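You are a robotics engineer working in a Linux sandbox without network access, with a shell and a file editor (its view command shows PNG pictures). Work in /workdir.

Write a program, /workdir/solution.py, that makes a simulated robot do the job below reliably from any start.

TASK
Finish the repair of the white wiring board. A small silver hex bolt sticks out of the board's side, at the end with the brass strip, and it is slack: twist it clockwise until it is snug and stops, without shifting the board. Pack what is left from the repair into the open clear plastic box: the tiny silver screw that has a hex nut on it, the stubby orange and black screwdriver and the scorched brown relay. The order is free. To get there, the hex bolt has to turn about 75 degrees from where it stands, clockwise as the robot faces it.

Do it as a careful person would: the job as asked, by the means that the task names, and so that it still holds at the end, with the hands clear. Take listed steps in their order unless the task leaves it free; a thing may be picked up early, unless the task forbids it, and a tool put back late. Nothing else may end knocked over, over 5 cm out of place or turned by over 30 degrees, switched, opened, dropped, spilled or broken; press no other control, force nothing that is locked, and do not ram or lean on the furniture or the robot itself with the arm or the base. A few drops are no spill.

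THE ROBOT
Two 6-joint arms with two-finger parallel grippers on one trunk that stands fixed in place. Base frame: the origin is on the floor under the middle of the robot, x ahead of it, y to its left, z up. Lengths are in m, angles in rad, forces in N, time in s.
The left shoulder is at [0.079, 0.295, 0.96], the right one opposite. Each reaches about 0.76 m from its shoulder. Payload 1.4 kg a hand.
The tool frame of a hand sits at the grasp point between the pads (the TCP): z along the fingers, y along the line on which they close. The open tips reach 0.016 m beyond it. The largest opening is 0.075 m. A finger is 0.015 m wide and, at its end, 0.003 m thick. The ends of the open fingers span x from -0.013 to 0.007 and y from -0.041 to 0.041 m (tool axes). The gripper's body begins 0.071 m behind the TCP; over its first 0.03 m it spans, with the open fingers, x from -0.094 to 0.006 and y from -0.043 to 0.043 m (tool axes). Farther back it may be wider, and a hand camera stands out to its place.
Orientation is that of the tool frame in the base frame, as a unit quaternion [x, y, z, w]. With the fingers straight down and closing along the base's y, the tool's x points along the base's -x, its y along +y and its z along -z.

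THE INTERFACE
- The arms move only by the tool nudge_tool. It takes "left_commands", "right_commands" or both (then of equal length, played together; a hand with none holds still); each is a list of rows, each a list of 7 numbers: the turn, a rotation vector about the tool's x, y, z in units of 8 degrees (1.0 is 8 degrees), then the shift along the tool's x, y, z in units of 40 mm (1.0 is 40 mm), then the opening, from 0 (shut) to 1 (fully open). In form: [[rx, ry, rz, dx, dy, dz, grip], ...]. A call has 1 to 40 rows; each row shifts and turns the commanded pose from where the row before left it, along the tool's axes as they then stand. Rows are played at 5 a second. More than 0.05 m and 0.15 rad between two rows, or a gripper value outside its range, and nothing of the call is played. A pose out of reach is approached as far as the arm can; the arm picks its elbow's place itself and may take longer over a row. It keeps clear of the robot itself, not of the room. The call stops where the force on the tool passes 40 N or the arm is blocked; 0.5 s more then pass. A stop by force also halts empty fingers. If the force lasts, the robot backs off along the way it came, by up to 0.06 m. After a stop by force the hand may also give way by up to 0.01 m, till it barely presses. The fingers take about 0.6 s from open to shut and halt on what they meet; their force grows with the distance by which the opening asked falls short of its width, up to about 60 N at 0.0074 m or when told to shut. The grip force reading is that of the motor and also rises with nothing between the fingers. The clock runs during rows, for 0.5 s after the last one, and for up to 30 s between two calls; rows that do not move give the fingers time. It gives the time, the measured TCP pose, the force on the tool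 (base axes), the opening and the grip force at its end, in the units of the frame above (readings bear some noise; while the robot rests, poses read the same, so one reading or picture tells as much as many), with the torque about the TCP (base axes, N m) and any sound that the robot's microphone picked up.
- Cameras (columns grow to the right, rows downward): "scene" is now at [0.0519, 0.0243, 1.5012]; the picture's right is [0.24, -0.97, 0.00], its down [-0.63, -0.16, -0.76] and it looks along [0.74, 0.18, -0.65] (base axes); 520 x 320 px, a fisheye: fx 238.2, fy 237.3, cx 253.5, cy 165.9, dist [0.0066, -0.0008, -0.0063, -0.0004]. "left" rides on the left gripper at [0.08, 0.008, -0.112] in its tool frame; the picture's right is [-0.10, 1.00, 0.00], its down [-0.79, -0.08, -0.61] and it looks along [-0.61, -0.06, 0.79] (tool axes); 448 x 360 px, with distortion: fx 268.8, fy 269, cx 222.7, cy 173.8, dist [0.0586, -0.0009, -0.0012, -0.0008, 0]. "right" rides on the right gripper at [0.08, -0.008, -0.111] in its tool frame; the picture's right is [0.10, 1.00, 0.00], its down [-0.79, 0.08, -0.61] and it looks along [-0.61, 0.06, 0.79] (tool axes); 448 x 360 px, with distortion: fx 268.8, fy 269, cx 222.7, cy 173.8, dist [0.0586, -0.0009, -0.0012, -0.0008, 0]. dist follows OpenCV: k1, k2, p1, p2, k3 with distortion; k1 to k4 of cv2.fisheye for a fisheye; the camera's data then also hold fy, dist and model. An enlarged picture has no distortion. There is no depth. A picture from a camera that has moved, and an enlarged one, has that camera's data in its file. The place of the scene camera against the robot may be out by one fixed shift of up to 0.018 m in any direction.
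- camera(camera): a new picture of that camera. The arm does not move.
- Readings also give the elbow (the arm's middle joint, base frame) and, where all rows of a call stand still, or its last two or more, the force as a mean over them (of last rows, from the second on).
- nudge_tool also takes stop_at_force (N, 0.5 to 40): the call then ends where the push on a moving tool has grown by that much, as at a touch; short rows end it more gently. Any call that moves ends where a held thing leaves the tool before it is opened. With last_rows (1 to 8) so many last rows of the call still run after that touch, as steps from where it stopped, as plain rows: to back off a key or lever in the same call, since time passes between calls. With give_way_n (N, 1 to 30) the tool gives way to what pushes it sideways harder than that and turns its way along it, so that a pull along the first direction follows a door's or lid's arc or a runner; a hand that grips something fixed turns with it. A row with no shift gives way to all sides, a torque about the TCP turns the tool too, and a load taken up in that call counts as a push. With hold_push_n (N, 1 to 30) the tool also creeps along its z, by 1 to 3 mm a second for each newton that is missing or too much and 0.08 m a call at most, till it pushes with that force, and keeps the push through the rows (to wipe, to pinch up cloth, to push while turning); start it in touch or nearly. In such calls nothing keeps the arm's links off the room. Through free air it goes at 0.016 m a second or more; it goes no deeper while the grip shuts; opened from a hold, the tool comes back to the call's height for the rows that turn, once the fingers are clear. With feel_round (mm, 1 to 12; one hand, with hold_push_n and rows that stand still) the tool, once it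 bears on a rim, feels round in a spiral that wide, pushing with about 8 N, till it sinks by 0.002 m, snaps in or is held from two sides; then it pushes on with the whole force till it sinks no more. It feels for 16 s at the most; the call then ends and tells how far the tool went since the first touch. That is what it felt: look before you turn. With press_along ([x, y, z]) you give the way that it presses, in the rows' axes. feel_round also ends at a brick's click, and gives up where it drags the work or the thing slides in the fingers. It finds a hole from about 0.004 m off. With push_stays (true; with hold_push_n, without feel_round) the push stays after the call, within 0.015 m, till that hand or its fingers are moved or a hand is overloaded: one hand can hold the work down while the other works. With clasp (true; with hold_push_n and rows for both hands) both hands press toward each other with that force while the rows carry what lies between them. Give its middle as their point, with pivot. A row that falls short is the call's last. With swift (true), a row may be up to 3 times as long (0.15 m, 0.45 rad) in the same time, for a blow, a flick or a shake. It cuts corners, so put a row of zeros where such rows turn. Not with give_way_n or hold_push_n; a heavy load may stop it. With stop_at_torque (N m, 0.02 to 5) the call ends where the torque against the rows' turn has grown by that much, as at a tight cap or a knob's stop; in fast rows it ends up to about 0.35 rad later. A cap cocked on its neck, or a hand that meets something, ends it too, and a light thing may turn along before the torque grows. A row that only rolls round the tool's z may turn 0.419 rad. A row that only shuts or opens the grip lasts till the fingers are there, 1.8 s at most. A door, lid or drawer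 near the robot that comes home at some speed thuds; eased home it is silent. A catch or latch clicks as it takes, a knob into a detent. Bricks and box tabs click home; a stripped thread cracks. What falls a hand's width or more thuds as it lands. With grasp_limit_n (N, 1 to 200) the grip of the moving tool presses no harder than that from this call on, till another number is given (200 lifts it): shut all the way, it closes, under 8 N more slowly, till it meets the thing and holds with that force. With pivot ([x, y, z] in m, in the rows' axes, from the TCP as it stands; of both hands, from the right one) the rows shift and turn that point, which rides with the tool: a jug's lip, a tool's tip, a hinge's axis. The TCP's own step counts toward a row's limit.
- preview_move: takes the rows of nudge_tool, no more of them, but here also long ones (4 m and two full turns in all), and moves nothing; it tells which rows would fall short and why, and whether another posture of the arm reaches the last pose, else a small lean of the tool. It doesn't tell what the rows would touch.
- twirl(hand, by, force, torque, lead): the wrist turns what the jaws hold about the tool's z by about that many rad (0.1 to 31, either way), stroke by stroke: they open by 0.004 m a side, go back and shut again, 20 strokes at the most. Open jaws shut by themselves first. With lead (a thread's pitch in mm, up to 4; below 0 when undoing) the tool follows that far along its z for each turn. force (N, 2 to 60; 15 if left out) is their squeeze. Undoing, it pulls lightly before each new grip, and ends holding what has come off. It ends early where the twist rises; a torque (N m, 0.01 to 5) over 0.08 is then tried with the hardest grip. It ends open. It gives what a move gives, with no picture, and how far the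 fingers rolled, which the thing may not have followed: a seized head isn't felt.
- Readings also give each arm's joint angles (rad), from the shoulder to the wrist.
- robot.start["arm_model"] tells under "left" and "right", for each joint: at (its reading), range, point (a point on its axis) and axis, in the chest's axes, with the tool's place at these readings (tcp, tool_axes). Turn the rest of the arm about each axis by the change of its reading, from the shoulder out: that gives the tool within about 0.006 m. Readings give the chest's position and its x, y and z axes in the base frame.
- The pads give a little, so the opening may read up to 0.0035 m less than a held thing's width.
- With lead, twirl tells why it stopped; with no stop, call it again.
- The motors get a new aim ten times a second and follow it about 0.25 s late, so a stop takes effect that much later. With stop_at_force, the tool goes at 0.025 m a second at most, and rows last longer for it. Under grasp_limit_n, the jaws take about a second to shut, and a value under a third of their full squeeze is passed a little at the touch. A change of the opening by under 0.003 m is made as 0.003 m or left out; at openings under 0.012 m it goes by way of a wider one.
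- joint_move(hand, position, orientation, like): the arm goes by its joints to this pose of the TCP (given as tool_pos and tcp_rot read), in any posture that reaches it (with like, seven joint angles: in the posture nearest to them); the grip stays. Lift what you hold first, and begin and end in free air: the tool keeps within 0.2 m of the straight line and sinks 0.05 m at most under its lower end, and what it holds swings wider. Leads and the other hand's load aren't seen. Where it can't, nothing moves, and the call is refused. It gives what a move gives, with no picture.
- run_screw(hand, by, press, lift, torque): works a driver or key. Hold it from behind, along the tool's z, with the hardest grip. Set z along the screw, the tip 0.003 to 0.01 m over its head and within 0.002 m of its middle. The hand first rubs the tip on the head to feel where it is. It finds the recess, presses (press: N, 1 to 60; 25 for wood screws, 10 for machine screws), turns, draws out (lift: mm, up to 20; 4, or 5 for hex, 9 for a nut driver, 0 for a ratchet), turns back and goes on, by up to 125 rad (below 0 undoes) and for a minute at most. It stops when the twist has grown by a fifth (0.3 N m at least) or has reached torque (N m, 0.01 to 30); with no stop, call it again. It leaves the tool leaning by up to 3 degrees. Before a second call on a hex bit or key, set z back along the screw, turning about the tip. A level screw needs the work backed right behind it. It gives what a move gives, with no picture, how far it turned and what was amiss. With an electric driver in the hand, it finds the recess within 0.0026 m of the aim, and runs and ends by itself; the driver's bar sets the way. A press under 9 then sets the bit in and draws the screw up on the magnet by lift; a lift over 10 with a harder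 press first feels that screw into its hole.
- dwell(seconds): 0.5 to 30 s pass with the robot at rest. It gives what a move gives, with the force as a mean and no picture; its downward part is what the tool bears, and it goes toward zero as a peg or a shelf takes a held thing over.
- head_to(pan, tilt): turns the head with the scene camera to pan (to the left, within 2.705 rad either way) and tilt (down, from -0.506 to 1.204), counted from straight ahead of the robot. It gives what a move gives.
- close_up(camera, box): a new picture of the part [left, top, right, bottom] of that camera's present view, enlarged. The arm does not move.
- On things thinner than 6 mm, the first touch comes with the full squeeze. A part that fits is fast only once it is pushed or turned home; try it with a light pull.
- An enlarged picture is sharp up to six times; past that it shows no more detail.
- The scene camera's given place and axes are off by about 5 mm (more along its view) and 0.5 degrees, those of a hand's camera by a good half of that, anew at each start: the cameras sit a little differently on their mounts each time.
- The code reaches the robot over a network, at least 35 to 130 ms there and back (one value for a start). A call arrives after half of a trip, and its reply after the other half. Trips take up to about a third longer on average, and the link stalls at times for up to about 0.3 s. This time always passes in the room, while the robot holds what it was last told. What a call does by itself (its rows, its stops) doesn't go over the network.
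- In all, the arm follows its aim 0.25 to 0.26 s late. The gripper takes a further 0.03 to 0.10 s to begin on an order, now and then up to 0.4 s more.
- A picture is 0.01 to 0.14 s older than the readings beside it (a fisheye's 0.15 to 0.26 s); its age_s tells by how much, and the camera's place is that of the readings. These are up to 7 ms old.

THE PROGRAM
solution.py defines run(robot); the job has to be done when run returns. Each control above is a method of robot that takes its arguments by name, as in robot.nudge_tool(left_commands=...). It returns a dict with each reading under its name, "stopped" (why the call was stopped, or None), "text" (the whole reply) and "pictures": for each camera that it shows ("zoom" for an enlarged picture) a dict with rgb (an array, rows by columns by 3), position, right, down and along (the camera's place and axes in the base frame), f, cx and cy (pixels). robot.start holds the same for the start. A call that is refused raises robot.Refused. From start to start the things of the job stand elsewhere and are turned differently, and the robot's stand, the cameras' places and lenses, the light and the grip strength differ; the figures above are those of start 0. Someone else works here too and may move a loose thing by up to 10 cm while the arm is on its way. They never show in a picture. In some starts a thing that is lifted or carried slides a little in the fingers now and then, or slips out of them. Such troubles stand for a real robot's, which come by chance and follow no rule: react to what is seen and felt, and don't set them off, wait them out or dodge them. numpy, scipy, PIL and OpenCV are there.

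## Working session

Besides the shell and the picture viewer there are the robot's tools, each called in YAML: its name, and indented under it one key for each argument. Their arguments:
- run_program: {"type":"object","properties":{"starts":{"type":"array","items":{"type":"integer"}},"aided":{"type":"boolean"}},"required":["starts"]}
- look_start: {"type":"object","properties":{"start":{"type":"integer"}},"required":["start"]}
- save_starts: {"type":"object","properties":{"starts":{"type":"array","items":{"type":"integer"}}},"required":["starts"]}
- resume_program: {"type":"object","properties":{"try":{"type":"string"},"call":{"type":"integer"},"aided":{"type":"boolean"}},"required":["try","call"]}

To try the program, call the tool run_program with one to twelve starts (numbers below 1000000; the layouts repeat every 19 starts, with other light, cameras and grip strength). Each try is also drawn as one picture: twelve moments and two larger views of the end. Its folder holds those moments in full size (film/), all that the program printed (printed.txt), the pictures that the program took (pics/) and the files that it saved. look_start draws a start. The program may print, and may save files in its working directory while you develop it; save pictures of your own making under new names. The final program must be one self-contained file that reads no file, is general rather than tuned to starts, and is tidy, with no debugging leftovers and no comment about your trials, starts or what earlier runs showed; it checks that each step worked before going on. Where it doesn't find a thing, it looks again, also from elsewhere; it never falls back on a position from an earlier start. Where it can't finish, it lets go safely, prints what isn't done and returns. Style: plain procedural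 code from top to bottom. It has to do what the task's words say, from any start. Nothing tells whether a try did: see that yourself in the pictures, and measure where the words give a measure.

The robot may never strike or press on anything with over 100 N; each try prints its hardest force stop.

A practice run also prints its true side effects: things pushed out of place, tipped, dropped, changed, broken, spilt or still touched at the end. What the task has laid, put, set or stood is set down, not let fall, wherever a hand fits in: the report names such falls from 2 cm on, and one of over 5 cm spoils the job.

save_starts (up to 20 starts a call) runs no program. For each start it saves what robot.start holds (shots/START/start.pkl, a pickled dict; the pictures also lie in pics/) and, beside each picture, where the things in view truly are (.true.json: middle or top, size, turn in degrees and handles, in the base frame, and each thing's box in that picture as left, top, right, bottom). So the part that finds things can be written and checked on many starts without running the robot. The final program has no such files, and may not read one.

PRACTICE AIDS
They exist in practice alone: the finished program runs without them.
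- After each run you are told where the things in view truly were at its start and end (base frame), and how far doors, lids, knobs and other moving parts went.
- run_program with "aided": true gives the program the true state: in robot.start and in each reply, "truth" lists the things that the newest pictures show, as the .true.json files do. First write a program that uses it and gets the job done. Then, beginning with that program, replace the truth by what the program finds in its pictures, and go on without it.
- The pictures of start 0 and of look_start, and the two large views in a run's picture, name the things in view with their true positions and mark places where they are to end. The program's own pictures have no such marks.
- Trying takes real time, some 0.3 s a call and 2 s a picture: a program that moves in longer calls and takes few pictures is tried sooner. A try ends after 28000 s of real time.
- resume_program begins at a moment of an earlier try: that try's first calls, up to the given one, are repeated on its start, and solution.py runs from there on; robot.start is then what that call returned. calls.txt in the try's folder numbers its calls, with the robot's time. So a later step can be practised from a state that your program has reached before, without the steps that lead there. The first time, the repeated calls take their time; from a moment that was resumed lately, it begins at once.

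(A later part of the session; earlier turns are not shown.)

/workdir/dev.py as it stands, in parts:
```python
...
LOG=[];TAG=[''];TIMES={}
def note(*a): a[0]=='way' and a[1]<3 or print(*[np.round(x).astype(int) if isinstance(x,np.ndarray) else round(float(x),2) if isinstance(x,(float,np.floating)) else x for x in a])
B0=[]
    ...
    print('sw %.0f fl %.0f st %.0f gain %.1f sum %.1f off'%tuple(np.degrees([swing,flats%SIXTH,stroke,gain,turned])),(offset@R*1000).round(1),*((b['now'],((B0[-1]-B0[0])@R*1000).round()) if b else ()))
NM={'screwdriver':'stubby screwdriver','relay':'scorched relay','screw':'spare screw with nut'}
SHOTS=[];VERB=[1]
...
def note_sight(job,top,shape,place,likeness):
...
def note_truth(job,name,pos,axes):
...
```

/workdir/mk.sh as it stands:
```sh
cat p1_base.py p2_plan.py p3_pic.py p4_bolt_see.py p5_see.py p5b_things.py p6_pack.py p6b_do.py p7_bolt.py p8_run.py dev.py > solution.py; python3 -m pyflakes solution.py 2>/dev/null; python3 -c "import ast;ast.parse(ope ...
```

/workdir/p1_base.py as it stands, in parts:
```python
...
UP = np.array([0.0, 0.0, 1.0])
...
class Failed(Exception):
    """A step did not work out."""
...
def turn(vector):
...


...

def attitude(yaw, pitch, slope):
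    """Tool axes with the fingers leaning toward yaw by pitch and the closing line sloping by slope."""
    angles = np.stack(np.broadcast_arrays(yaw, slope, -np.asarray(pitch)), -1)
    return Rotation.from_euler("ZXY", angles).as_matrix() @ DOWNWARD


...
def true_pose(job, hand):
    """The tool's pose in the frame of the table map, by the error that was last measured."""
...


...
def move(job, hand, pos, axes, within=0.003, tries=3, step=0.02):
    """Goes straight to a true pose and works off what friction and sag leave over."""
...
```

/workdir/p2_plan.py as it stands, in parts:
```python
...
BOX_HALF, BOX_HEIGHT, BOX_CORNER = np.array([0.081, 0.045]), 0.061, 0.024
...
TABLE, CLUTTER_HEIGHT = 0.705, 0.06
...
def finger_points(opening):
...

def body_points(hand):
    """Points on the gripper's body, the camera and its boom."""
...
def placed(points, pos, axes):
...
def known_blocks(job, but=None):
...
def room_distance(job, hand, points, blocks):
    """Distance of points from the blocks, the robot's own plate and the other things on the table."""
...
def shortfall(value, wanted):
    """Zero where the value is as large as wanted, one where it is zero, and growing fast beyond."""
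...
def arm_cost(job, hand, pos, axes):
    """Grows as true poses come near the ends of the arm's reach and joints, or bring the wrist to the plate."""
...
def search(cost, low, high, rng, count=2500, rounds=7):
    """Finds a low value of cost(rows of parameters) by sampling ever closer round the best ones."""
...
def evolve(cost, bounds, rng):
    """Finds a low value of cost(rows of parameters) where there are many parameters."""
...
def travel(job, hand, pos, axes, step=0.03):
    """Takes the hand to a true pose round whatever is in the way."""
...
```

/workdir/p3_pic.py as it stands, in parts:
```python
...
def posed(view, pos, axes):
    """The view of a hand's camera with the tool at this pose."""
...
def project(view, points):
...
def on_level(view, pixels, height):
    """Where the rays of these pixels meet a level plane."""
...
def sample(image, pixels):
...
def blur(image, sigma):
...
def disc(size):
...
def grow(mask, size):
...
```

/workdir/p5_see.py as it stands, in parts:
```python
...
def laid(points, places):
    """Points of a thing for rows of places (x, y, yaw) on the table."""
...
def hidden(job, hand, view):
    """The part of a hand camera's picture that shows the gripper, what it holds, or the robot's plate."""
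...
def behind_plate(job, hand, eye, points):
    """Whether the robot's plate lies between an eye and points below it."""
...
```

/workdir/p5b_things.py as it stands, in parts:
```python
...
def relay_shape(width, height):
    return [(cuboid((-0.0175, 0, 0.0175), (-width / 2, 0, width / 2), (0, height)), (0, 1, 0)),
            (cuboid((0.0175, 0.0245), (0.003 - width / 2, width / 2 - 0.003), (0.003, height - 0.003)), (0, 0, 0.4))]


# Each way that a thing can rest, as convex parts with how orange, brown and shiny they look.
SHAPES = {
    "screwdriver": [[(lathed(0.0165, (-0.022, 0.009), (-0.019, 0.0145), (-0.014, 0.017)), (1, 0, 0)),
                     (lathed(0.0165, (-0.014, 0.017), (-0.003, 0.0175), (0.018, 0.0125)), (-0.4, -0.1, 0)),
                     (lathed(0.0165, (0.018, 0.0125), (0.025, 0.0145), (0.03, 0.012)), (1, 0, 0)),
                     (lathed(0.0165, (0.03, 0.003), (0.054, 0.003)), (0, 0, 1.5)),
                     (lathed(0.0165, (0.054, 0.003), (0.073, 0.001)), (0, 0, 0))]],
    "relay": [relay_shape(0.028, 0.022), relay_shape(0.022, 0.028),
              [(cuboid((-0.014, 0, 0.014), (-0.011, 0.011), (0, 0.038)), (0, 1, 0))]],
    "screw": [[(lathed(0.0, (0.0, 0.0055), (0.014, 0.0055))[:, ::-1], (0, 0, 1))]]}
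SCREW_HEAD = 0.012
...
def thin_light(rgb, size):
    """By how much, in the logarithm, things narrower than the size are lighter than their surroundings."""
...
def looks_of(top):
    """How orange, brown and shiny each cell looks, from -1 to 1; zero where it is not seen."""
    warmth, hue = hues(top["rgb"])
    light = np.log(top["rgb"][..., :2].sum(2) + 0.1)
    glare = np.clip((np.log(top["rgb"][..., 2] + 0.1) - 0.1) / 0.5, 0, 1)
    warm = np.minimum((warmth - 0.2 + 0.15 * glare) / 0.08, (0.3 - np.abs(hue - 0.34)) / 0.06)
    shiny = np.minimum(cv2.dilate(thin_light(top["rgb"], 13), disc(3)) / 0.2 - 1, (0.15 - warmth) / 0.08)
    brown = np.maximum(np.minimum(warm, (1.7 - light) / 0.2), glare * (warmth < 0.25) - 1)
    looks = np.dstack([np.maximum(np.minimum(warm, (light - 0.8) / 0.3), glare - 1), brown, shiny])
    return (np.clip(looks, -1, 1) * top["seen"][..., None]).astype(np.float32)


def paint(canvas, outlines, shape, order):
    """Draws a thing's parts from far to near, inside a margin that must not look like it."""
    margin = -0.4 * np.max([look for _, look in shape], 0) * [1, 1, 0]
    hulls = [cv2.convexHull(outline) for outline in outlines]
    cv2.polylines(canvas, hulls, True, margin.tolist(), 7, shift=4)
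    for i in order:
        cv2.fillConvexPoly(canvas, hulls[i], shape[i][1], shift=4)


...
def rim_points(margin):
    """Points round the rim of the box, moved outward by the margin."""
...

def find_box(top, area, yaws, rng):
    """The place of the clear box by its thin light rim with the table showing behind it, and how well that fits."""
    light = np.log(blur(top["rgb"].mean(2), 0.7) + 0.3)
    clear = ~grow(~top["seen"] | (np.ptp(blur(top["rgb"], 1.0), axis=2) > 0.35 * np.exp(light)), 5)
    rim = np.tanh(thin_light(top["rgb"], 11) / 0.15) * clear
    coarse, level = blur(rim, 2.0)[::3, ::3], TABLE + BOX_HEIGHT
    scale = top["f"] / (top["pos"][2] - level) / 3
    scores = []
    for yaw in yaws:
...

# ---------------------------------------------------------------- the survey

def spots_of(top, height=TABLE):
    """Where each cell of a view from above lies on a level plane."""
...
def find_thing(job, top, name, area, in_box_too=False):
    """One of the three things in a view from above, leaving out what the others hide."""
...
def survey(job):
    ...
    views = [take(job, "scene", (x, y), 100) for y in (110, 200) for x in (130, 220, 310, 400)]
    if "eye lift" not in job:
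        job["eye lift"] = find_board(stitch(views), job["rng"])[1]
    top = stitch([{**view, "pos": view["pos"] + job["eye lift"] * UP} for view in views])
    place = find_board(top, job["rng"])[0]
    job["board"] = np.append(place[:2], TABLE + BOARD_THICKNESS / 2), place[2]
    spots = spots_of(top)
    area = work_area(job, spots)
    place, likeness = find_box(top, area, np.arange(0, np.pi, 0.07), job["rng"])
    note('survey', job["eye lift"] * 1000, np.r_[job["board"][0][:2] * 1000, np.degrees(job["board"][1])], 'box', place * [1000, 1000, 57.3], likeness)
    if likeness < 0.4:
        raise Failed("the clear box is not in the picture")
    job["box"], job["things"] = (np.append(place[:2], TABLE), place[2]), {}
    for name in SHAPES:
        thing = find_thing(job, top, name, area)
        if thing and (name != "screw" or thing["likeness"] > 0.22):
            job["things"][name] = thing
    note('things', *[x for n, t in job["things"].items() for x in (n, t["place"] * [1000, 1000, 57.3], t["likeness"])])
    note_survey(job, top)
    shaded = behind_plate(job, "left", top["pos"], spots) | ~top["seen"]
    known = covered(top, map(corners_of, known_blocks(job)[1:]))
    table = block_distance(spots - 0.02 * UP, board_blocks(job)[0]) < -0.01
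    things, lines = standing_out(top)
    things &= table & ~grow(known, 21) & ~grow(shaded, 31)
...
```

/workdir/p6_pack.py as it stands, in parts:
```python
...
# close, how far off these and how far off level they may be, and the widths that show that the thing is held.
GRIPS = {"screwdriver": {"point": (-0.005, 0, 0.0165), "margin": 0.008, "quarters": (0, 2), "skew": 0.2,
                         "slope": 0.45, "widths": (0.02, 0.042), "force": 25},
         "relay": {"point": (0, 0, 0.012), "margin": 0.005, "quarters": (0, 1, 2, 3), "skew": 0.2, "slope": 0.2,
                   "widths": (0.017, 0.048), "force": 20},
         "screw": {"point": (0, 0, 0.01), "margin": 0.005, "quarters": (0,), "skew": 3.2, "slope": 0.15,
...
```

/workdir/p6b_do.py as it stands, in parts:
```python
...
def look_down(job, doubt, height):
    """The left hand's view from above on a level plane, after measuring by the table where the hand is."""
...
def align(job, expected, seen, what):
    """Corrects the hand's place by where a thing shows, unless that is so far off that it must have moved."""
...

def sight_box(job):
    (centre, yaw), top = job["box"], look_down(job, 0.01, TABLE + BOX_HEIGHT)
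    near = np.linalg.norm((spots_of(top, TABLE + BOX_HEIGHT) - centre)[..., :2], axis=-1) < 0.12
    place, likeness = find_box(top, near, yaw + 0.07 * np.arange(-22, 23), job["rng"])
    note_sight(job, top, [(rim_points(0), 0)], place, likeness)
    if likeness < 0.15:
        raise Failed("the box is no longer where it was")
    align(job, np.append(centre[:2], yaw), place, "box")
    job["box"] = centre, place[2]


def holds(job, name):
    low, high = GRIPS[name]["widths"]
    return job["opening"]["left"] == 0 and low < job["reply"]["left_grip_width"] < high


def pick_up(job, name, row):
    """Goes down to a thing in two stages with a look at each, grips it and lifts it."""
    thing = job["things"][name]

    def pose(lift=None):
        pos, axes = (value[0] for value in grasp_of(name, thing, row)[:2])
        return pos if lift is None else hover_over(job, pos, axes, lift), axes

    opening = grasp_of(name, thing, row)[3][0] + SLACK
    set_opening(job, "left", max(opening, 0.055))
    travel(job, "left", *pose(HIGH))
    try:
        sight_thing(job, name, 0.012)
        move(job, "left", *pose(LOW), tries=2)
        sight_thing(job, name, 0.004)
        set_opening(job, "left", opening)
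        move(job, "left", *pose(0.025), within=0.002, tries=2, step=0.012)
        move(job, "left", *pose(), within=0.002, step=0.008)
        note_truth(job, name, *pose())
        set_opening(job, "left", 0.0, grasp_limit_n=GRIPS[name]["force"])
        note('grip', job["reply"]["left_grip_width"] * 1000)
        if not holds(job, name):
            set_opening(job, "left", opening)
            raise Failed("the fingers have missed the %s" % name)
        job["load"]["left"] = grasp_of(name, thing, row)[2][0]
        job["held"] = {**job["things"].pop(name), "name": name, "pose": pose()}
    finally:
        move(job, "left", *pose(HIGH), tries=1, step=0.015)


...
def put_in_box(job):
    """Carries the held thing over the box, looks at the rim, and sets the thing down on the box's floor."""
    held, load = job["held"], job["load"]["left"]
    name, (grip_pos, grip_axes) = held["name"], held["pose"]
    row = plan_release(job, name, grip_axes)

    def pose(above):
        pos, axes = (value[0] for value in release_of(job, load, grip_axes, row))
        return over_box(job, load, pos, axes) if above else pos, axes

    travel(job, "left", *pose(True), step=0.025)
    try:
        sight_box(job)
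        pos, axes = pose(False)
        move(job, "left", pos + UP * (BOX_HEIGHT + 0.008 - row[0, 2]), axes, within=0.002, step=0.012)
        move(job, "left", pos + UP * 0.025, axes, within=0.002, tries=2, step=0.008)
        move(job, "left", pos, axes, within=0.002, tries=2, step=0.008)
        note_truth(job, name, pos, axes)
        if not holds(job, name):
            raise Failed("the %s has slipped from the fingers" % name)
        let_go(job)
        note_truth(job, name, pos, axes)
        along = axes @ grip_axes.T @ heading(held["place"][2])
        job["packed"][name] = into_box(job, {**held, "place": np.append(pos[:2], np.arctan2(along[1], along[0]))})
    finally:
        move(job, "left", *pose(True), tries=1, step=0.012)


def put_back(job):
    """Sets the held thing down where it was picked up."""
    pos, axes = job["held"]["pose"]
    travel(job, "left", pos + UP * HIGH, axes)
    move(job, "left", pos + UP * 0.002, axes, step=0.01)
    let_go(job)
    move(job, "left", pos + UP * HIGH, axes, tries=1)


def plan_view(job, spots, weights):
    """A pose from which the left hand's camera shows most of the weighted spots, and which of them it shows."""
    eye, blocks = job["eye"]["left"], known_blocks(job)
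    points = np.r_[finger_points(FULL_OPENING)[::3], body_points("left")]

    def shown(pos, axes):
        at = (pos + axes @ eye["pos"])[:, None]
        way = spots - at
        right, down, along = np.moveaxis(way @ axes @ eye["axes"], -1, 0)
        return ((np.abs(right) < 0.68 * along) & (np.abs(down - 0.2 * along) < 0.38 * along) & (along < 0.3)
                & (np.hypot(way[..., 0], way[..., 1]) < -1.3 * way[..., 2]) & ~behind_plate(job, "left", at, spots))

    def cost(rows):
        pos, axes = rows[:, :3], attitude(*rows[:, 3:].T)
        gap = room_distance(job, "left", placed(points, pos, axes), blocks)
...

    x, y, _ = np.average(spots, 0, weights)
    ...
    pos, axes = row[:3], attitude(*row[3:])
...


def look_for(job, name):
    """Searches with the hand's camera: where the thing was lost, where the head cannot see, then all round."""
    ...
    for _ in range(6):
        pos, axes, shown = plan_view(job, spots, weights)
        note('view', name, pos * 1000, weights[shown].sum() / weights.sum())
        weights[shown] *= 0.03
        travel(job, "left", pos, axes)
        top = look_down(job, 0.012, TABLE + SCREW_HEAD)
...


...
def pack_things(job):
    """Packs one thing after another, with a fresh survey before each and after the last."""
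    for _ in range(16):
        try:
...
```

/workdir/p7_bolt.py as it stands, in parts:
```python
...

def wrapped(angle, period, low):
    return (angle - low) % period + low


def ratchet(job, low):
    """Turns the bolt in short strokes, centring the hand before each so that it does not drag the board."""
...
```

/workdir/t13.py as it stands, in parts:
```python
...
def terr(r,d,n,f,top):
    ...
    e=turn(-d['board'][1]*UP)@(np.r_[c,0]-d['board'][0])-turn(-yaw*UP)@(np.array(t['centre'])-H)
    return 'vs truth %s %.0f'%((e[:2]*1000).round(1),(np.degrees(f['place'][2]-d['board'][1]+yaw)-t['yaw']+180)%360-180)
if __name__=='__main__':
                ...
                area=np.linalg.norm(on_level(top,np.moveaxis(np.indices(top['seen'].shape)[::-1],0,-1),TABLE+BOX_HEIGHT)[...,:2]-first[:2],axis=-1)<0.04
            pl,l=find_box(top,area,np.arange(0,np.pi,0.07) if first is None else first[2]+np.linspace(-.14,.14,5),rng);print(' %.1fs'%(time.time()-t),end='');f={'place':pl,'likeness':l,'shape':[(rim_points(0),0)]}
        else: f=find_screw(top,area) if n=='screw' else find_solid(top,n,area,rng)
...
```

View /workdir/v/a.png

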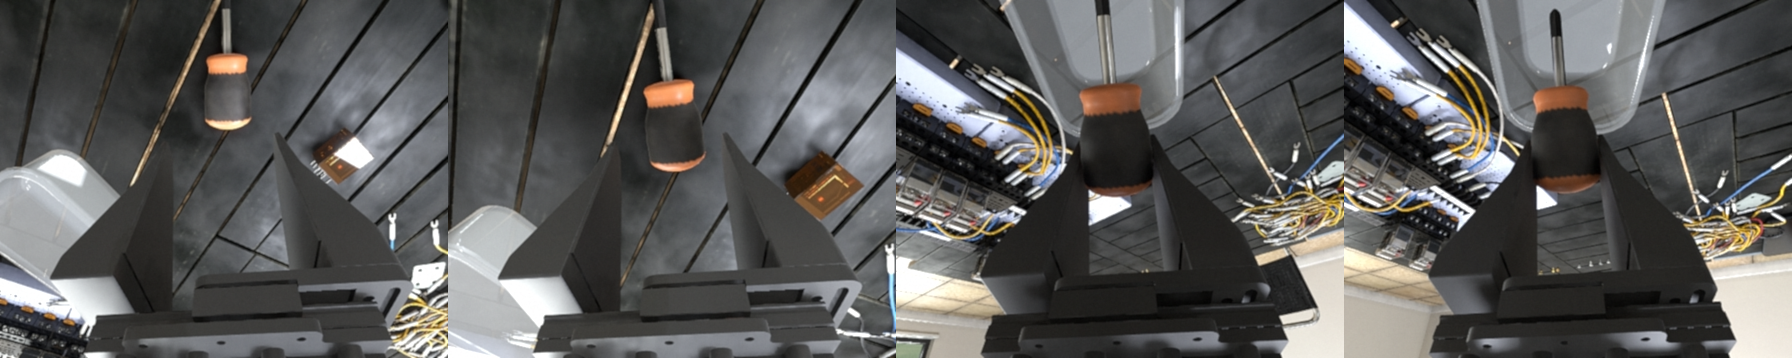

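```bash
cd /workdir
python3 - <<'EOF'
s=open('p5b_things.py').read()
s=s.replace("(0, 1, 0))","(0, 1, 0, 0))").replace("(1, 0, 0))","(1, 0, 0, 0))").replace("(-0.4, -0.1, 0))","(-0.3, -0.1, 0, 0.3))").replace("(0, 0, 1.5))","(0, 0, 1.5, 0))").replace("(0, 0, 0))]]","(0, 0, 0, 0))]]").replace("(0, 0, 0.4))","(0, 0, 0.4, 0))").replace("(0, 0, 1))]]","(0, 0, 1, 0))]]")
s=s.replace("* [1, 1, 0]\n","* [1, 1, 0, 0]\n")
s=s.replace("how orange, brown and shiny they look","how orange, brown, shiny and grey they look").replace("How orange, brown and shiny each","How orange, brown, shiny and grey each")
s=s.replace("    looks = np.dstack([np.maximum(np.minimum(warm, (light - 0.8) / 0.3), glare - 1), brown, shiny])\n","""    orange = np.maximum(np.minimum(warm, (light - 0.8) / 0.3), glare - 1)
    looks = np.dstack([orange, brown, shiny, (0.17 - np.abs(warmth)) / 0.08])
""")
a=s.index("def find_box");b=s.index("# ---------------------------------------------------------------- the survey")
s=s[:a]+'''def fit_rim(top, guesses, span, rng):
    """The place near one of the guesses where a thin light rim shows best with the table behind it, and how well."""
    light = np.log(blur(top["rgb"].mean(2), 0.7) + 0.3)
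    layers = np.dstack([light, colourless(top)]).astype(np.float32)
    rings = [rim_points(margin) for margin in (-0.01, -0.004, -0.0015, 0.0025)]

    def cost(places, guess):
        inner, first, second, outer = (sample(layers, project(top, laid(ring, places))) for ring in rings)
        ridge = np.maximum(first, second)[..., 0] - np.maximum(inner, outer)[..., 0]
        edge, shown = second[..., 0] - outer[..., 0], second[..., 1] * outer[..., 1]
        fit = ((np.tanh(ridge / 0.12) + np.tanh(edge / 0.3)) * shown).mean(1) / 2
        haze = np.percentile(np.where(inner[..., 1] > 0.5, inner[..., 0], 0.5), 35, axis=1)
        return np.maximum(np.abs(haze - 0.5) - 0.3, 0) + 0.015 * (((places - guess) / span) ** 2).sum(1) - fit

    place, value = min((search(lambda places: cost(places, guess), guess - span, guess + span, rng, 700)
                        for guess in guesses), key=lambda one: one[1], default=(None, 0.0))
    return place, -value


def colourless(top):
    rgb = blur(top["rgb"], 1.0)
    return ~grow(~top["seen"] | (np.ptp(rgb, axis=2) > 0.35 * rgb.mean(2) + 0.1), 5)


def find_box(top, area, rng):
    """The place of the clear box in an area of a view from above, and how well its rim fits there."""
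    rim = blur(np.tanh(thin_light(top["rgb"], 11) / 0.15) * colourless(top), 2.0)[::3, ::3]
    level, yaws, scores = TABLE + BOX_HEIGHT, np.arange(0, np.pi, 0.07), []
    scale = top["f"] / (top["pos"][2] - level) / 3
    for yaw in yaws:
        pattern = np.zeros((81, 81), np.float32)
        for margin, weight in ((-0.012, -0.5), (-0.002, 1.0), (0.007, -0.7)):
            cells = np.round(40 + scale * rim_points(margin) @ turn(-yaw * UP)).astype(int)
            pattern[cells[:, 0], cells[:, 1]] = weight
        scores.append(np.where(area[::3, ::3], cv2.filter2D(rim, -1, pattern), -99))
    best = np.max(scores, 0)
    peaks = np.argwhere((best == cv2.dilate(best, disc(11))) & (best > -99))
    peaks = peaks[np.argsort(-best[tuple(peaks.T)])[:12]]
    guesses = np.c_[on_level(top, 3.0 * peaks[:, ::-1], level)[:, :2], yaws[np.argmax(scores, 0)[tuple(peaks.T)]]]
    return fit_rim(top, guesses, np.array([0.007, 0.007, 0.08]), rng)


'''+s[b:]
s=s.replace("find_box(top, area, np.arange(0, np.pi, 0.07), job[\"rng\"])","find_box(top, area, job[\"rng\"])")
s=s.replace('''    for name in SHAPES:
        thing = find_thing(job, top, name, area)
''','''    for name in SHAPES:
        thing = None if job["held"] and job["held"]["name"] == name else find_thing(job, top, name, area)
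''')
open('p5b_things.py','w').write(s)

s=open('p6_pack.py').read()
s=s.replace('"force": 25}','"force": 60}').replace('"force": 20}','"force": 25}').replace('"point": (-0.005, 0, 0.0165)','"point": (-0.001, 0, 0.0165)')
open('p6_pack.py','w').write(s)

s=open('p6b_do.py').read()
a=s.index("def sight_box");b=s.index("def holds")
s=s[:a]+'''def sight_box(job, whole):
    """Checks the hand's place by the rim: with the whole box in view, or from close above it."""
    (centre, yaw), top = job["box"], look_down(job, 0.01 if whole else 0.004, TABLE + BOX_HEIGHT)
    expected = np.append(centre[:2], yaw)
    if whole:
        near = np.linalg.norm((spots_of(top, TABLE + BOX_HEIGHT) - centre)[..., :2], axis=-1) < 0.12
        place, likeness = find_box(top, near, job["rng"])
    else:
        place, likeness = fit_rim(top, [expected], np.array([0.007, 0.007, 0.02]), job["rng"])
    note_sight(job, top, [(rim_points(0), 0)], place, likeness)
    if likeness > 0.15:
        place[2] = wrapped(place[2], np.pi, yaw - np.pi / 2)
        align(job, expected, place, "box")
        job["box"] = centre, place[2]
    elif whole:
        raise Failed("the box is no longer where it was")


def lower(job, pos, axes):
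    """Goes gently down to a true pose, eases off if something stops the hand, and gives the height that is left."""
    move(job, "left", pos, axes, tries=1, step=0.008)
    now, now_axes = true_pose(job, "left")
    if now[2] - pos[2] > 0.0055:
        move(job, "left", now + UP * (now[2] - pos[2] - 0.002), now_axes, tries=1)
    elif np.linalg.norm(now - pos) > 0.002:
        move(job, "left", pos, axes, tries=1)
    return now[2] - pos[2]


'''+s[b:]
s=s.replace('''        move(job, "left", *pose(0.025), within=0.002, tries=2, step=0.012)
        move(job, "left", *pose(), within=0.002, step=0.008)
        note_truth(job, name, *pose())
''','''        pos, axes = pose()
        move(job, "left", pos + 0.025 * UP, axes, within=0.002, tries=2, step=0.012)
        if lower(job, pos, axes) > 0.009:
            raise Failed("the fingers have met something beside the %s" % name)
        note_truth(job, name, *pose())
''')
a=s.index('    travel(job, "left", *pose(True), step=0.025)');b=s.index("        note_truth(job, name, pos, axes)\n        if not")
s=s[:a]+'''    rim = laid(rim_points(0.0), np.append(job["box"][0][:2], job["box"][1])[None])[0]
    travel(job, "left", *plan_view(job, rim, np.ones(len(rim)), pose(True))[:2], step=0.025)
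    sight_box(job, True)
    travel(job, "left", *pose(True), step=0.02)
    sight_box(job, False)
    pos, axes = pose(False)
    try:
        move(job, "left", pos + UP * (BOX_HEIGHT + 0.01 - row[0, 2]), axes, within=0.002, step=0.012)
        if lower(job, pos + UP * 0.028, axes) > 0.008:
            raise Failed("the hand has met the rim of the box")
        lower(job, pos, axes)
'''+s[b:]
s=s.replace('''    move(job, "left", pos + UP * 0.002, axes, step=0.01)
    let_go''','''    for height in (0.04, 0.02, 0.002):
        if lower(job, pos + UP * height, axes) > 0.006:
            break
    let_go''')
a=s.index("def plan_view");b=s.index("def look_for")
s=s[:a]+'''def plan_view(job, spots, weights, liked=None):
    """A pose, if possible near a liked one, from which the left camera shows the spots; and how well it shows each."""
    eye, blocks = job["eye"]["left"], known_blocks(job)
    points = np.r_[finger_points(job["reply"]["left_grip_width"]), body_points("left"), job["load"]["left"]]
    free = blur(np.pad(~hidden(job, "left", posed(eye, *true_pose(job, "left")))[20:-20, 20:-20], 20), 10)

    def shown(pos, axes):
        at = (pos + axes @ eye["pos"])[:, None]
        distance = np.linalg.norm(spots - at, axis=-1)
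        sharp = np.clip(((at - spots)[..., 2] / distance - 0.45) / 0.2, 0, 1) * np.clip(4 - distance / 0.09, 0, 1)
        return sample(free, project(eye, (spots - pos[:, None]) @ axes)) * sharp * ~behind_plate(job, "left", at, spots)

    def cost(rows):
        pos, axes = rows[:, :3], attitude(*rows[:, 3:].T)
        gap = room_distance(job, "left", placed(points, pos, axes), blocks)
        total = arm_cost(job, "left", pos, axes) + 4 * shortfall(gap, 0.04) - shown(pos, axes) @ weights / weights.sum()
        if liked:
            total += 10 * ((pos - liked[0]) ** 2).sum(1) + 0.3 * ((axes - liked[1]) ** 2).sum((1, 2))
        return 1 + total

    x, y, _ = np.average(spots, 0, weights)
    bounds = [(x - 0.25, x + 0.25), (y - 0.25, y + 0.25), (TABLE + 0.06, TABLE + 0.24), (-2.8, 3.6), (-0.7, 1.0), (-0.6, 0.6)]
    row = min((evolve(cost, bounds, job["rng"]) for _ in range(3)), key=lambda plan: plan[1])[0]
    pos, axes = row[:3], attitude(*row[3:])
    note('view', row * [1000, 1000, 1000, 57.3, 57.3, 57.3], shown(pos[None], axes[None])[0] @ weights / weights.sum())
    return pos, axes, shown(pos[None], axes[None])[0]


'''+s[b:]
s=s.replace('''        note('view', name, pos * 1000, weights[shown].sum() / weights.sum())
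        weights[shown] *= 0.03
''','''        weights *= 1 - 0.97 * shown
''')
s=s.replace("    \n    \n","\n\n").replace("range(16)","range(7)")
open('p6b_do.py','w').write(s)
s=open('p7_bolt.py').read()
w=s[s.index("def wrapped"):s.index("def ratchet")]
open('p7_bolt.py','w').write(s.replace(w,''))
s=open('p1_base.py').read()
open('p1_base.py','w').write(s.replace("def attitude(",w+"def attitude("))
s=open('t13.py').read()
s=s.replace("np.arange(0,np.pi,0.07) if first is None else first[2]+np.linspace(-.14,.14,5),","")
open('t13.py','w').write(s)
s=open('dev.py').read()
s=s.replace("def note(*a): a[0]=='way' and a[1]<3 or","def note(*a): a[0]=='way' and a[1]<3 or a[0] in('board','screwdriver','relay','screw') or")
open('dev.py','w').write(s)
EOF
sh mk.sh; python3 t13.py screwdriver box | cut -c1-110 | awk '{printf "%s ; ", $0; if (NR%2==0) print ""}' | sed 's/vs truth//g; s/screwdriver//g; s/  */ /g'
```

```text
006_start1 [73] like 0.73 [0. 0. 0.] [21.8 -1.9] -7 ; 006_start15 [74] like 0.74 [0. 0. 0.] [-6.1 2.7] -4 ; 
007_start2 [72] like 0.72 [0. 0. 0.] [-2.6 -2.5] -6 ; 007_start2 [63] like 0.63 [-0.4 3.2 -1.7] [-3.8 1.3] -7 ; 
007_start4 [83] like 0.83 [0. 0. 0.] [-25.2 107.9] 8 ; 007_start4 none ; 
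007_start9 [57] like 0.57 [0. 0. 0.] [-2.3 3.8] -0 ; 007_start9 [67] like 0.67 [-8.1 8.1 2.6] [-3.6 16.3] 2 ; 
007_start10 [76] like 0.76 [0. 0. 0.] [-2.2 -3.9] -5 ; 007_start10 [62] like 0.62 [-3. 0.4 4.8] [-1.9 -1.1] -0 ; 
007_start11 [63] like 0.63 [0. 0. 0.] [ 1.2 11. ] 3 ; 007_start11 [47] like 0.47 [ 3.4 6.9 -172. ] [-40.9 1.2] -169 ; 
007_start16 [69] like 0.69 [0. 0. 0.] [-0.5 0.1] -5 ; 007_start16 [77] like 0.77 [-5.1 6.2 4.5] [-0.4 6.2] -0 ; 
008_start3 [73] like 0.73 [0. 0. 0.] [-9.8 8.8] 5 ; 009_start7 [45] like 0.45 [0. 0. 0.] [ 368.8 -111.6] 14 ; 
009_start8 [76] like 0.76 [0. 0. 0.] [-6.4 -5.1] 3 ; 006_start1 box 1.0s like 0.64 [0. 0. 0.] [15.8 1.3] 177 ; 
006_start15 box 1.1s like 0.76 [0. 0. 0.] [-4.3 4.1] 180 ; 007_start2 box 1.1s like 0.76 [0. 0. 0.] [-1.4 -1.2] -1 ; 
007_start2 box 0.4s like 0.25 [-1.3 0.6 3.1] [-2.7 -0.6] 2 ; 007_start4 box 1.1s like 0.68 [0. 0. 0.] [-2.9 4.6] 0 ; 
007_start4 box 0.4s like 0.55 [ 0.3 0.9 -0.8] [-2.1 5.1] -1 ; 007_start9 box 1.1s like 0.88 [0. 0. 0.] [-4.9 4.2] 179 ; 
007_start9 box 0.4s like 0.55 [-3.1 3.9 -0.5] [-4.9 9.2] 179 ; 007_start10 box 1.1s like 0.53 [0. 0. 0.] [-2. -1.6] 1 ; 
007_start10 box 0.4s like 0.44 [-2.2 2.1 0.1] [-2. 1.4] 1 ; 007_start11 box 1.1s like 0.77 [0. 0. 0.] [-0.7 13. ] 1 ; 
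007_start11 box 0.4s like 0.52 [0.2 1.4 0. ] [ 0.4 13.8] 1 ; 007_start16 box 1.1s like 0.86 [0. 0. 0.] [-2.5 -2.4] -0 ; 
007_start16 box 0.4s like 0.50 [-0.9 2.4 -0. ] [-1.6 0. ] -0 ; 008_start3 box 1.1s like 0.67 [0. 0. 0.] [-5.9 5.9] -179 ; 
009_start7 box 1.1s like 0.52 [0. 0. 0.] [-4.5 3.4] 180 ; 009_start8 box 1.1s like 0.56 [0. 0. 0.] [-2.5 -2. ] 1 ; 
```

run_program:
  starts: [3,0]

```text
start 3: the program ran to its end; ended at 275 s after 169 calls; force stops 0; side effects: none; picture: runs/012_start3/film.png
truly, at the start (base frame, m): hex bolt middle [0.398, 0.091, 0.714], turned to 75.0 degrees (shut 0.0, open 1800.0); spare screw with nut middle [0.257, 0.462, 0.712], turned 79.0 degrees; lidded parts box middle [0.449, 0.331, 0.735], turned -168.0 degrees; stubby screwdriver middle [0.36, 0.506, 0.721], turned 162.0 degrees; scorched relay middle [0.465, 0.567, 0.716], turned 109.0 degrees; white wire length middle [0.524, 0.264, 0.707], turned to -0.0 degrees (shut 0.0, open 110.0); yellow wire length middle [0.522, 0.25, 0.707], turned to -0.0 degrees (shut 0.0, open 110.0); half-connected wire middle [0.549, 0.269, 0.723], turned -140.0 degrees; half-connected wire middle [0.556, 0.262, 0.732], turned -140.0 degrees; blue wire length middle [0.541, 0.242, 0.725], turned to 0.0 degrees (shut 0.0, open 110.0); yellow wire length middle [0.527, 0.242, 0.709], turned to -0.0 degrees (shut 0.0, open 110.0); yellow wire length middle [0.544, 0.273, 0.715], turned to 0.0 degrees (shut 0.0, open 110.0); yellow wire length middle [0.544, 0.234, 0.725], turned to 0.0 degrees (shut 0.0, open 110.0); white wire length middle [0.549, 0.287, 0.711], turned to 0.0 degrees (shut 0.0, open 110.0); half-connected wire middle [0.563, 0.274, 0.729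], turned -140.0 degrees; half-connected wire middle [0.571, 0.282, 0.731], turned -140.0 degrees
truly, at the end (base frame, m): hex bolt middle [0.398, 0.091, 0.714], turned to 75.0 degrees (shut 0.0, open 1800.0); spare screw with nut middle [0.458, 0.316, 0.713], turned 86.0 degrees; lidded parts box middle [0.455, 0.338, 0.735], turned -165.0 degrees; stubby screwdriver middle [0.47, 0.355, 0.725], turned -175.0 degrees; scorched relay middle [0.426, 0.324, 0.723], turned 107.0 degrees; lid middle [0.109, 0.627, 0.723], turned 130.0 degrees; cross-head screwdriver middle [0.084, 0.858, 0.719], turned 130.0 degrees
truly, parts that move: hex bolt turns from 0 (shut) to 1800 (open) degrees: 75 at the start, 75 to 75 on the way, 75 at the end; white wire length turns from 0 (shut) to 110 (open) degrees: -0 at the start, -0 to -0 on the way, -0 at the end; yellow wire length turns from 0 (shut) to 110 (open) degrees: -0 at the start, -0 to -0 on the way, -0 at the end; blue wire length turns from 0 (shut) to 110 (open) degrees: 0 at the start, 0 to 0 on the way, 0 at the end; yellow wire length turns from 0 (shut) to 110 (open) degrees: -0 at the start, -0 to -0 on the way, -0 at the end; yellow wire length turns from 0 (shut) to 110 (open) degrees: 0 at the start, 0 to 0 on the way, 0 at the end; yellow wire length turns from 0 (shut) to 110 (open) degrees: 0 at the start, 0 to 0 on the way, 0 at the end; white wire length turns from 0 (shut) to 110 (open) degrees: 0 at the start, 0 to 0 on the way, 0 at the end
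 the left hand was stopped: stopped in row 6 (left hand): the held thing left the tool; the commanded pose is now the measured one
survey -12.42 [401  81  40] box [453 325  13] 0.67
things screwdriver [ 385  487 -193] 0.79 relay [469 567 -64] 0.84 screw [259 457   0] 0.55
grasp plan screwdriver [  2   0 -12  -3  -2   8] 0.28
locate [97 97 97] [3 1 3] [-1 -2  1]
align screwdriver [-2  2 -6]
locate [90 90 90] [4 0 2] [-1 -2  1]
align screwdriver [-1  2  1]
  at [ 0.4 -0.1 -1.8] [ 0.  0. -0.] [-4.8, -2.5, 3.5] 0.0518 #62
grip 35.0
release plan [37  2  3 -4 25  6] 0.25
view [401 246 863  -3   5 -10] 0.77
locate [85 85 85] [ 2 -6  4] [-1 -1  1]
align box [ 0  1 -1]
locate [79 79 79] [ 3 -6  5] [-2 -1  0]
align box [ 0 -1 -1]
  at [ 1.2 -0.6  6.1] [ 0. -0. -0.] [1.1, 0.8, 1.4] 0.0346 #76
  at [ 1.3 -0.4  5.5] [ 0. -0. -0.] [-1.9, 0.7, 2.3] 0.0435 #78
survey -12.42 [401  81  40] box [453 325  12] 0.66
things screwdriver [ 161  809 -155] 0.55 relay [469 567 -63] 0.83 screw [259 457   0] 0.57
grasp plan relay [ 0  0 14  0 -2 11] 0.14
locate [82 82 82] [2 3 3] [-1 -1  2]
align relay [0 1 0]
locate [91 91 91] [2 3 2] [-1 -2  2]
align relay [-1  2 -1]
  at [ 0.1 -0.3  1.1] [-0. -0.  0.] [-4.8, -4.2, 3.1] 0.0466 #101
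grip 27.5
release plan [-28  -9   3  89   0   0] 0.12
view [426 302 842 104  14   1] 0.83
locate [95 95 95] [ 2 -6  6] [-1 -1  1]
align box [-1  1  0]
locate [96 97 97] [ 4 -8  6] [-1 -1  1]
align box [0 0 0]
  at [-1.3  0.4  8.5] [0. 0. 0.] [1.4, 0.0, 5.4] 0.0274 #117
  at [-1.9  0.   9.1] [ 0.  1. -0.] [-1.6, -0.2, -0.1] 0.0365 #119
survey -12.42 [401  81  40] box [454 324  13] 0.71
things screwdriver [495 345 193] 0.56 relay [ 425  304 -138] 0.51 screw [259 457   0] 0.56
grasp plan screw [  0 -26  -1   0   0  11] 0.3
locate [99 99 99] [ 2 -1  2] [-1 -2  1]
align screw [-1  4  0]
locate [99 99 99] [ 5 -3  3] [-1 -1  1]
align screw [1 1 0]
  at [-2.8 -0.6 -0.7] [-0.  0.  0.] [-2.8, -2.7, 2.5] 0.0275 #142
grip 8.3
release plan [ -1  -9   4  12  14 -10] 0.23
view [417 261 859  11   5 -17] 0.88
locate [81 81 81] [ 2 -6  6] [-1 -1  1]
align box [0 0 0]
locate [91 91 91] [ 2 -7  7] [-1 -1  0]
align box [ 1  1 -1]
  at [-0.3 -1.4 -0.2] [-0. -0. -0.] [-2.0, -0.4, 2.9] 0.0083 #155
  at [ 1.3 -1.5  0.3] [-0. -0. -0.] [-0.9, -0.4, 3.2] 0.0173 #157
survey -12.42 [401  81  40] box [459 332  15] 0.71
things screwdriver [ 162  807 -157] 0.55 relay [441 315 -90] 0.49
packed ['screwdriver', 'relay', 'screw']
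real s 650 {'head_': 3, 'nudge': 541, 'close': 38, 'dwell': 8}

start 0: the program ran to its end; ended at 289 s after 162 calls; force stops 0; side effects: none; picture: runs/012_start0/film.png
truly, at the start (base frame, m): hex bolt middle [0.332, -0.153, 0.714], turned to 75.0 degrees (shut 0.0, open 1800.0); spare screw with nut middle [0.503, 0.115, 0.712], turned 46.0 degrees; lidded parts box middle [0.538, -0.013, 0.735], turned -157.0 degrees; stubby screwdriver middle [0.598, 0.194, 0.721], turned -131.0 degrees; scorched relay middle [0.697, 0.161, 0.716], turned 68.0 degrees; plug-in relay middle [0.394, -0.207, 0.767], turned 179.0 degrees; plug-in relay middle [0.417, -0.208, 0.767], turned 179.0 degrees; plug-in relay middle [0.441, -0.208, 0.767], turned 179.0 degrees; ninth front relay base middle [0.394, -0.207, 0.739], slid to 0.0 (shut 0.0, open 0.0); eighth front relay base middle [0.417, -0.207, 0.739], slid to 0.0 (shut 0.0, open 0.0); yellow wire length middle [0.389, -0.249, 0.744], turned to -0.0 degrees (shut 0.0, open 110.0); seventh front relay base middle [0.441, -0.208, 0.739], slid to 0.0 (shut 0.0, open 0.0); yellow wire length middle [0.382, -0.276, 0.757], turned to 0.0 degrees (shut 0.0, open 110.0); black wire length middle [0.412, -0.249, 0.744], turned to -0.1 degrees (shut 0.0, open 110.0); black wire length middle [0.421, -0.249, 0.744], turned to -0.0 degrees (shut 0.0, open 110.0); black wire length middle [0.405, -0.277, 0.753], turned to -0.0 degrees (shut 0.0, open 110.0)
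truly, at the end (base frame, m): spare screw with nut middle [0.503, 0.115, 0.712], turned 46.0 degrees; lidded parts box middle [0.538, -0.013, 0.735], turned -157.0 degrees; stubby screwdriver middle [0.598, 0.194, 0.721], turned -131.0 degrees; scorched relay middle [0.697, 0.161, 0.716], turned 68.0 degrees
truly, parts that move: hex bolt turns from 0 (shut) to 1800 (open) degrees: 75 at the start, 75 to 75 on the way, 75 at the end; ninth front relay base slides from 0 (shut) to 0 (open) mm: 0 at the start, 0 to 0 on the way, 0 at the end; eighth front relay base slides from 0 (shut) to 0 (open) mm: 0 at the start, 0 to 0 on the way, 0 at the end; yellow wire length turns from 0 (shut) to 110 (open) degrees: -0 at the start, -0 to -0 on the way, -0 at the end; seventh front relay base slides from 0 (shut) to 0 (open) mm: 0 at the start, 0 to 0 on the way, 0 at the end; yellow wire length turns from 0 (shut) to 110 (open) degrees: 0 at the start, 0 to 0 on the way, 0 at the end; black wire length turns from 0 (shut) to 110 (open) degrees: -0.1 at the start, -0.1 to -0.1 on the way, -0.1 at the end; black wire length turns from 0 (shut) to 110 (open) degrees: -0 at the start, -0 to -0 on the way, -0 at the end
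 screwdriver [ 630  215 -135] 0.73 relay [ 714  167 -106] 0.84 screw [515 117   0] 0.39
grasp plan screwdriver [ 2 -2 29 -4 -1  9] 0.98
locate [85 85 85] [18  4  0] [-3 -1  5]
align screwdriver [-6  3 16]
Trying again, as the screwdriver is no longer where it was
survey -5.42 [ 340 -154   -2] box [550 -13  23] 0.7
things screwdriver [ 630  215 -135] 0.73 relay [ 714  167 -108] 0.83 screw [515 117   0] 0.4
grasp plan screwdriver [ 2 -1 25 -3 -1  8] 0.79
locate [85 85 85] [19  5  1] [-3 -1  6]
align screwdriver [-3  3 11]
locate [81 81 81] [18  3  2] [-3 -1  5]
align screwdriver [ -1  -3 -10]
Trying again, as the fingers have met something beside the screwdriver
survey -5.42 [ 339 -154   -1] box [550 -13  23] 0.7
things screwdriver [ 630  215 -136] 0.73 relay [ 714  167 -107] 0.84 screw [515 117   0] 0.39
grasp plan relay [ 1  0 42  0  1 11] 0.37
locate [86 86 86] [11  8  1] [-5  2  4]
align relay [0 1 3]
locate [87 87 87] [12  8  0] [-5  2  4]
Trying again, as the relay is no longer where it was
survey -5.42 [ 339 -154   -1] box [550 -13  23] 0.7
things screwdriver [ 630  214 -136] 0.73 relay [ 714  167 -107] 0.84 screw [515 116   0] 0.4
grasp plan relay [ 1  0 45  0  1 11] 0.37
locate [88 88 88] [13  8  1] [-5  3  4]
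align relay [1 1 3]
locate [86 86 85] [12  8  0] [-5  2  3]
Trying again, as the relay is no longer where it was
survey -5.42 [ 340 -154   -2] box [550 -13  23] 0.7
things screwdriver [ 631  214 -137] 0.73 relay [ 714  167 -107] 0.84 screw [515 116   0] 0.41
grasp plan screw [ 0  3  6  0  1 11] 0.09
locate [90 90 89] [12 10  3] [-2  1  6]
align screw [1 4 0]
locate [94 94 94] [12  7  3] [-1  0  6]
Trying again, as the screw is no longer where it was
survey -5.42 [ 340 -154   -1] box [550 -13  23] 0.7
things screwdriver [ 630  215 -136] 0.73 relay [ 714  167 -107] 0.84 screw [515 117   0] 0.41
grasp plan screw [  0 -13   6   0   1  11] 0.1
locate [92 92 92] [11  8  2] [-2  1  6]
align screw [0 3 0]
locate [90 90 90] [10  6  2] [-2  1  6]
Trying again, as the screw is no longer where it was
survey -5.42 [ 340 -154   -2] box [550 -13  23] 0.7
things screwdriver [ 631  214 -137] 0.73 relay [ 714  167 -107] 0.84 screw [515 117   0] 0.4
grasp plan screwdriver [ 2 -2 30 -3 -1  9] 0.95
locate [83 83 83] [17  5  1] [-4 -1  5]
align screwdriver [-4  4 12]
locate [72 72 72] [18  0  0] [-3 -2  5]
align screwdriver [-3 -6 -6]
Trying again, as the fingers have met something beside the screwdriver
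packed []
real s 494 {'head_': 1, 'nudge': 383, 'close': 42}
```

```bash
cd /workdir && head -18 runs/012_start3/printed.txt | tail -15; python3 -c "
import cv2,numpy as np
a=cv2.imread('runs/012_start0/shots.jpg');b=cv2.imread('runs/012_start3/shots.jpg');cv2.imwrite('v/a.png',np.vstack([a[:900],b[:1200]]))"
```

```text
things screwdriver [ 387  495 -194] 0.79 relay [469 566 -65] 0.83 screw [259 457   0] 0.55
grasp plan screwdriver [  2   0 -13  -2  -2   8] 0.29
locate [94 94 94] [-1  6  2] [-1 -2  1]
align screwdriver [-7  6 -9]
locate [92 92 92] [ 5 -4  0] [-1 -2  1]
align screwdriver [ 0 -3  1]
  at [ 2.6  0.7 -0.9] [-0. -0.  0.] [-0.2, -0.1, 1.3] 0.052 #38
grip 35.5
Trying again, as the left hand was stopped: stopped in row 6 (left hand): the held thing left the tool; the commanded pose is now the measured one
survey -12.42 [401  81  40] box [453 325  13] 0.67
things screwdriver [ 385  487 -193] 0.79 relay [469 567 -64] 0.84 screw [259 457   0] 0.55
grasp plan screwdriver [  2   0 -12  -3  -2   8] 0.28
locate [97 97 97] [3 1 3] [-1 -2  1]
align screwdriver [-2  2 -6]
locate [90 90 90] [4 0 2] [-1 -2  1]
```

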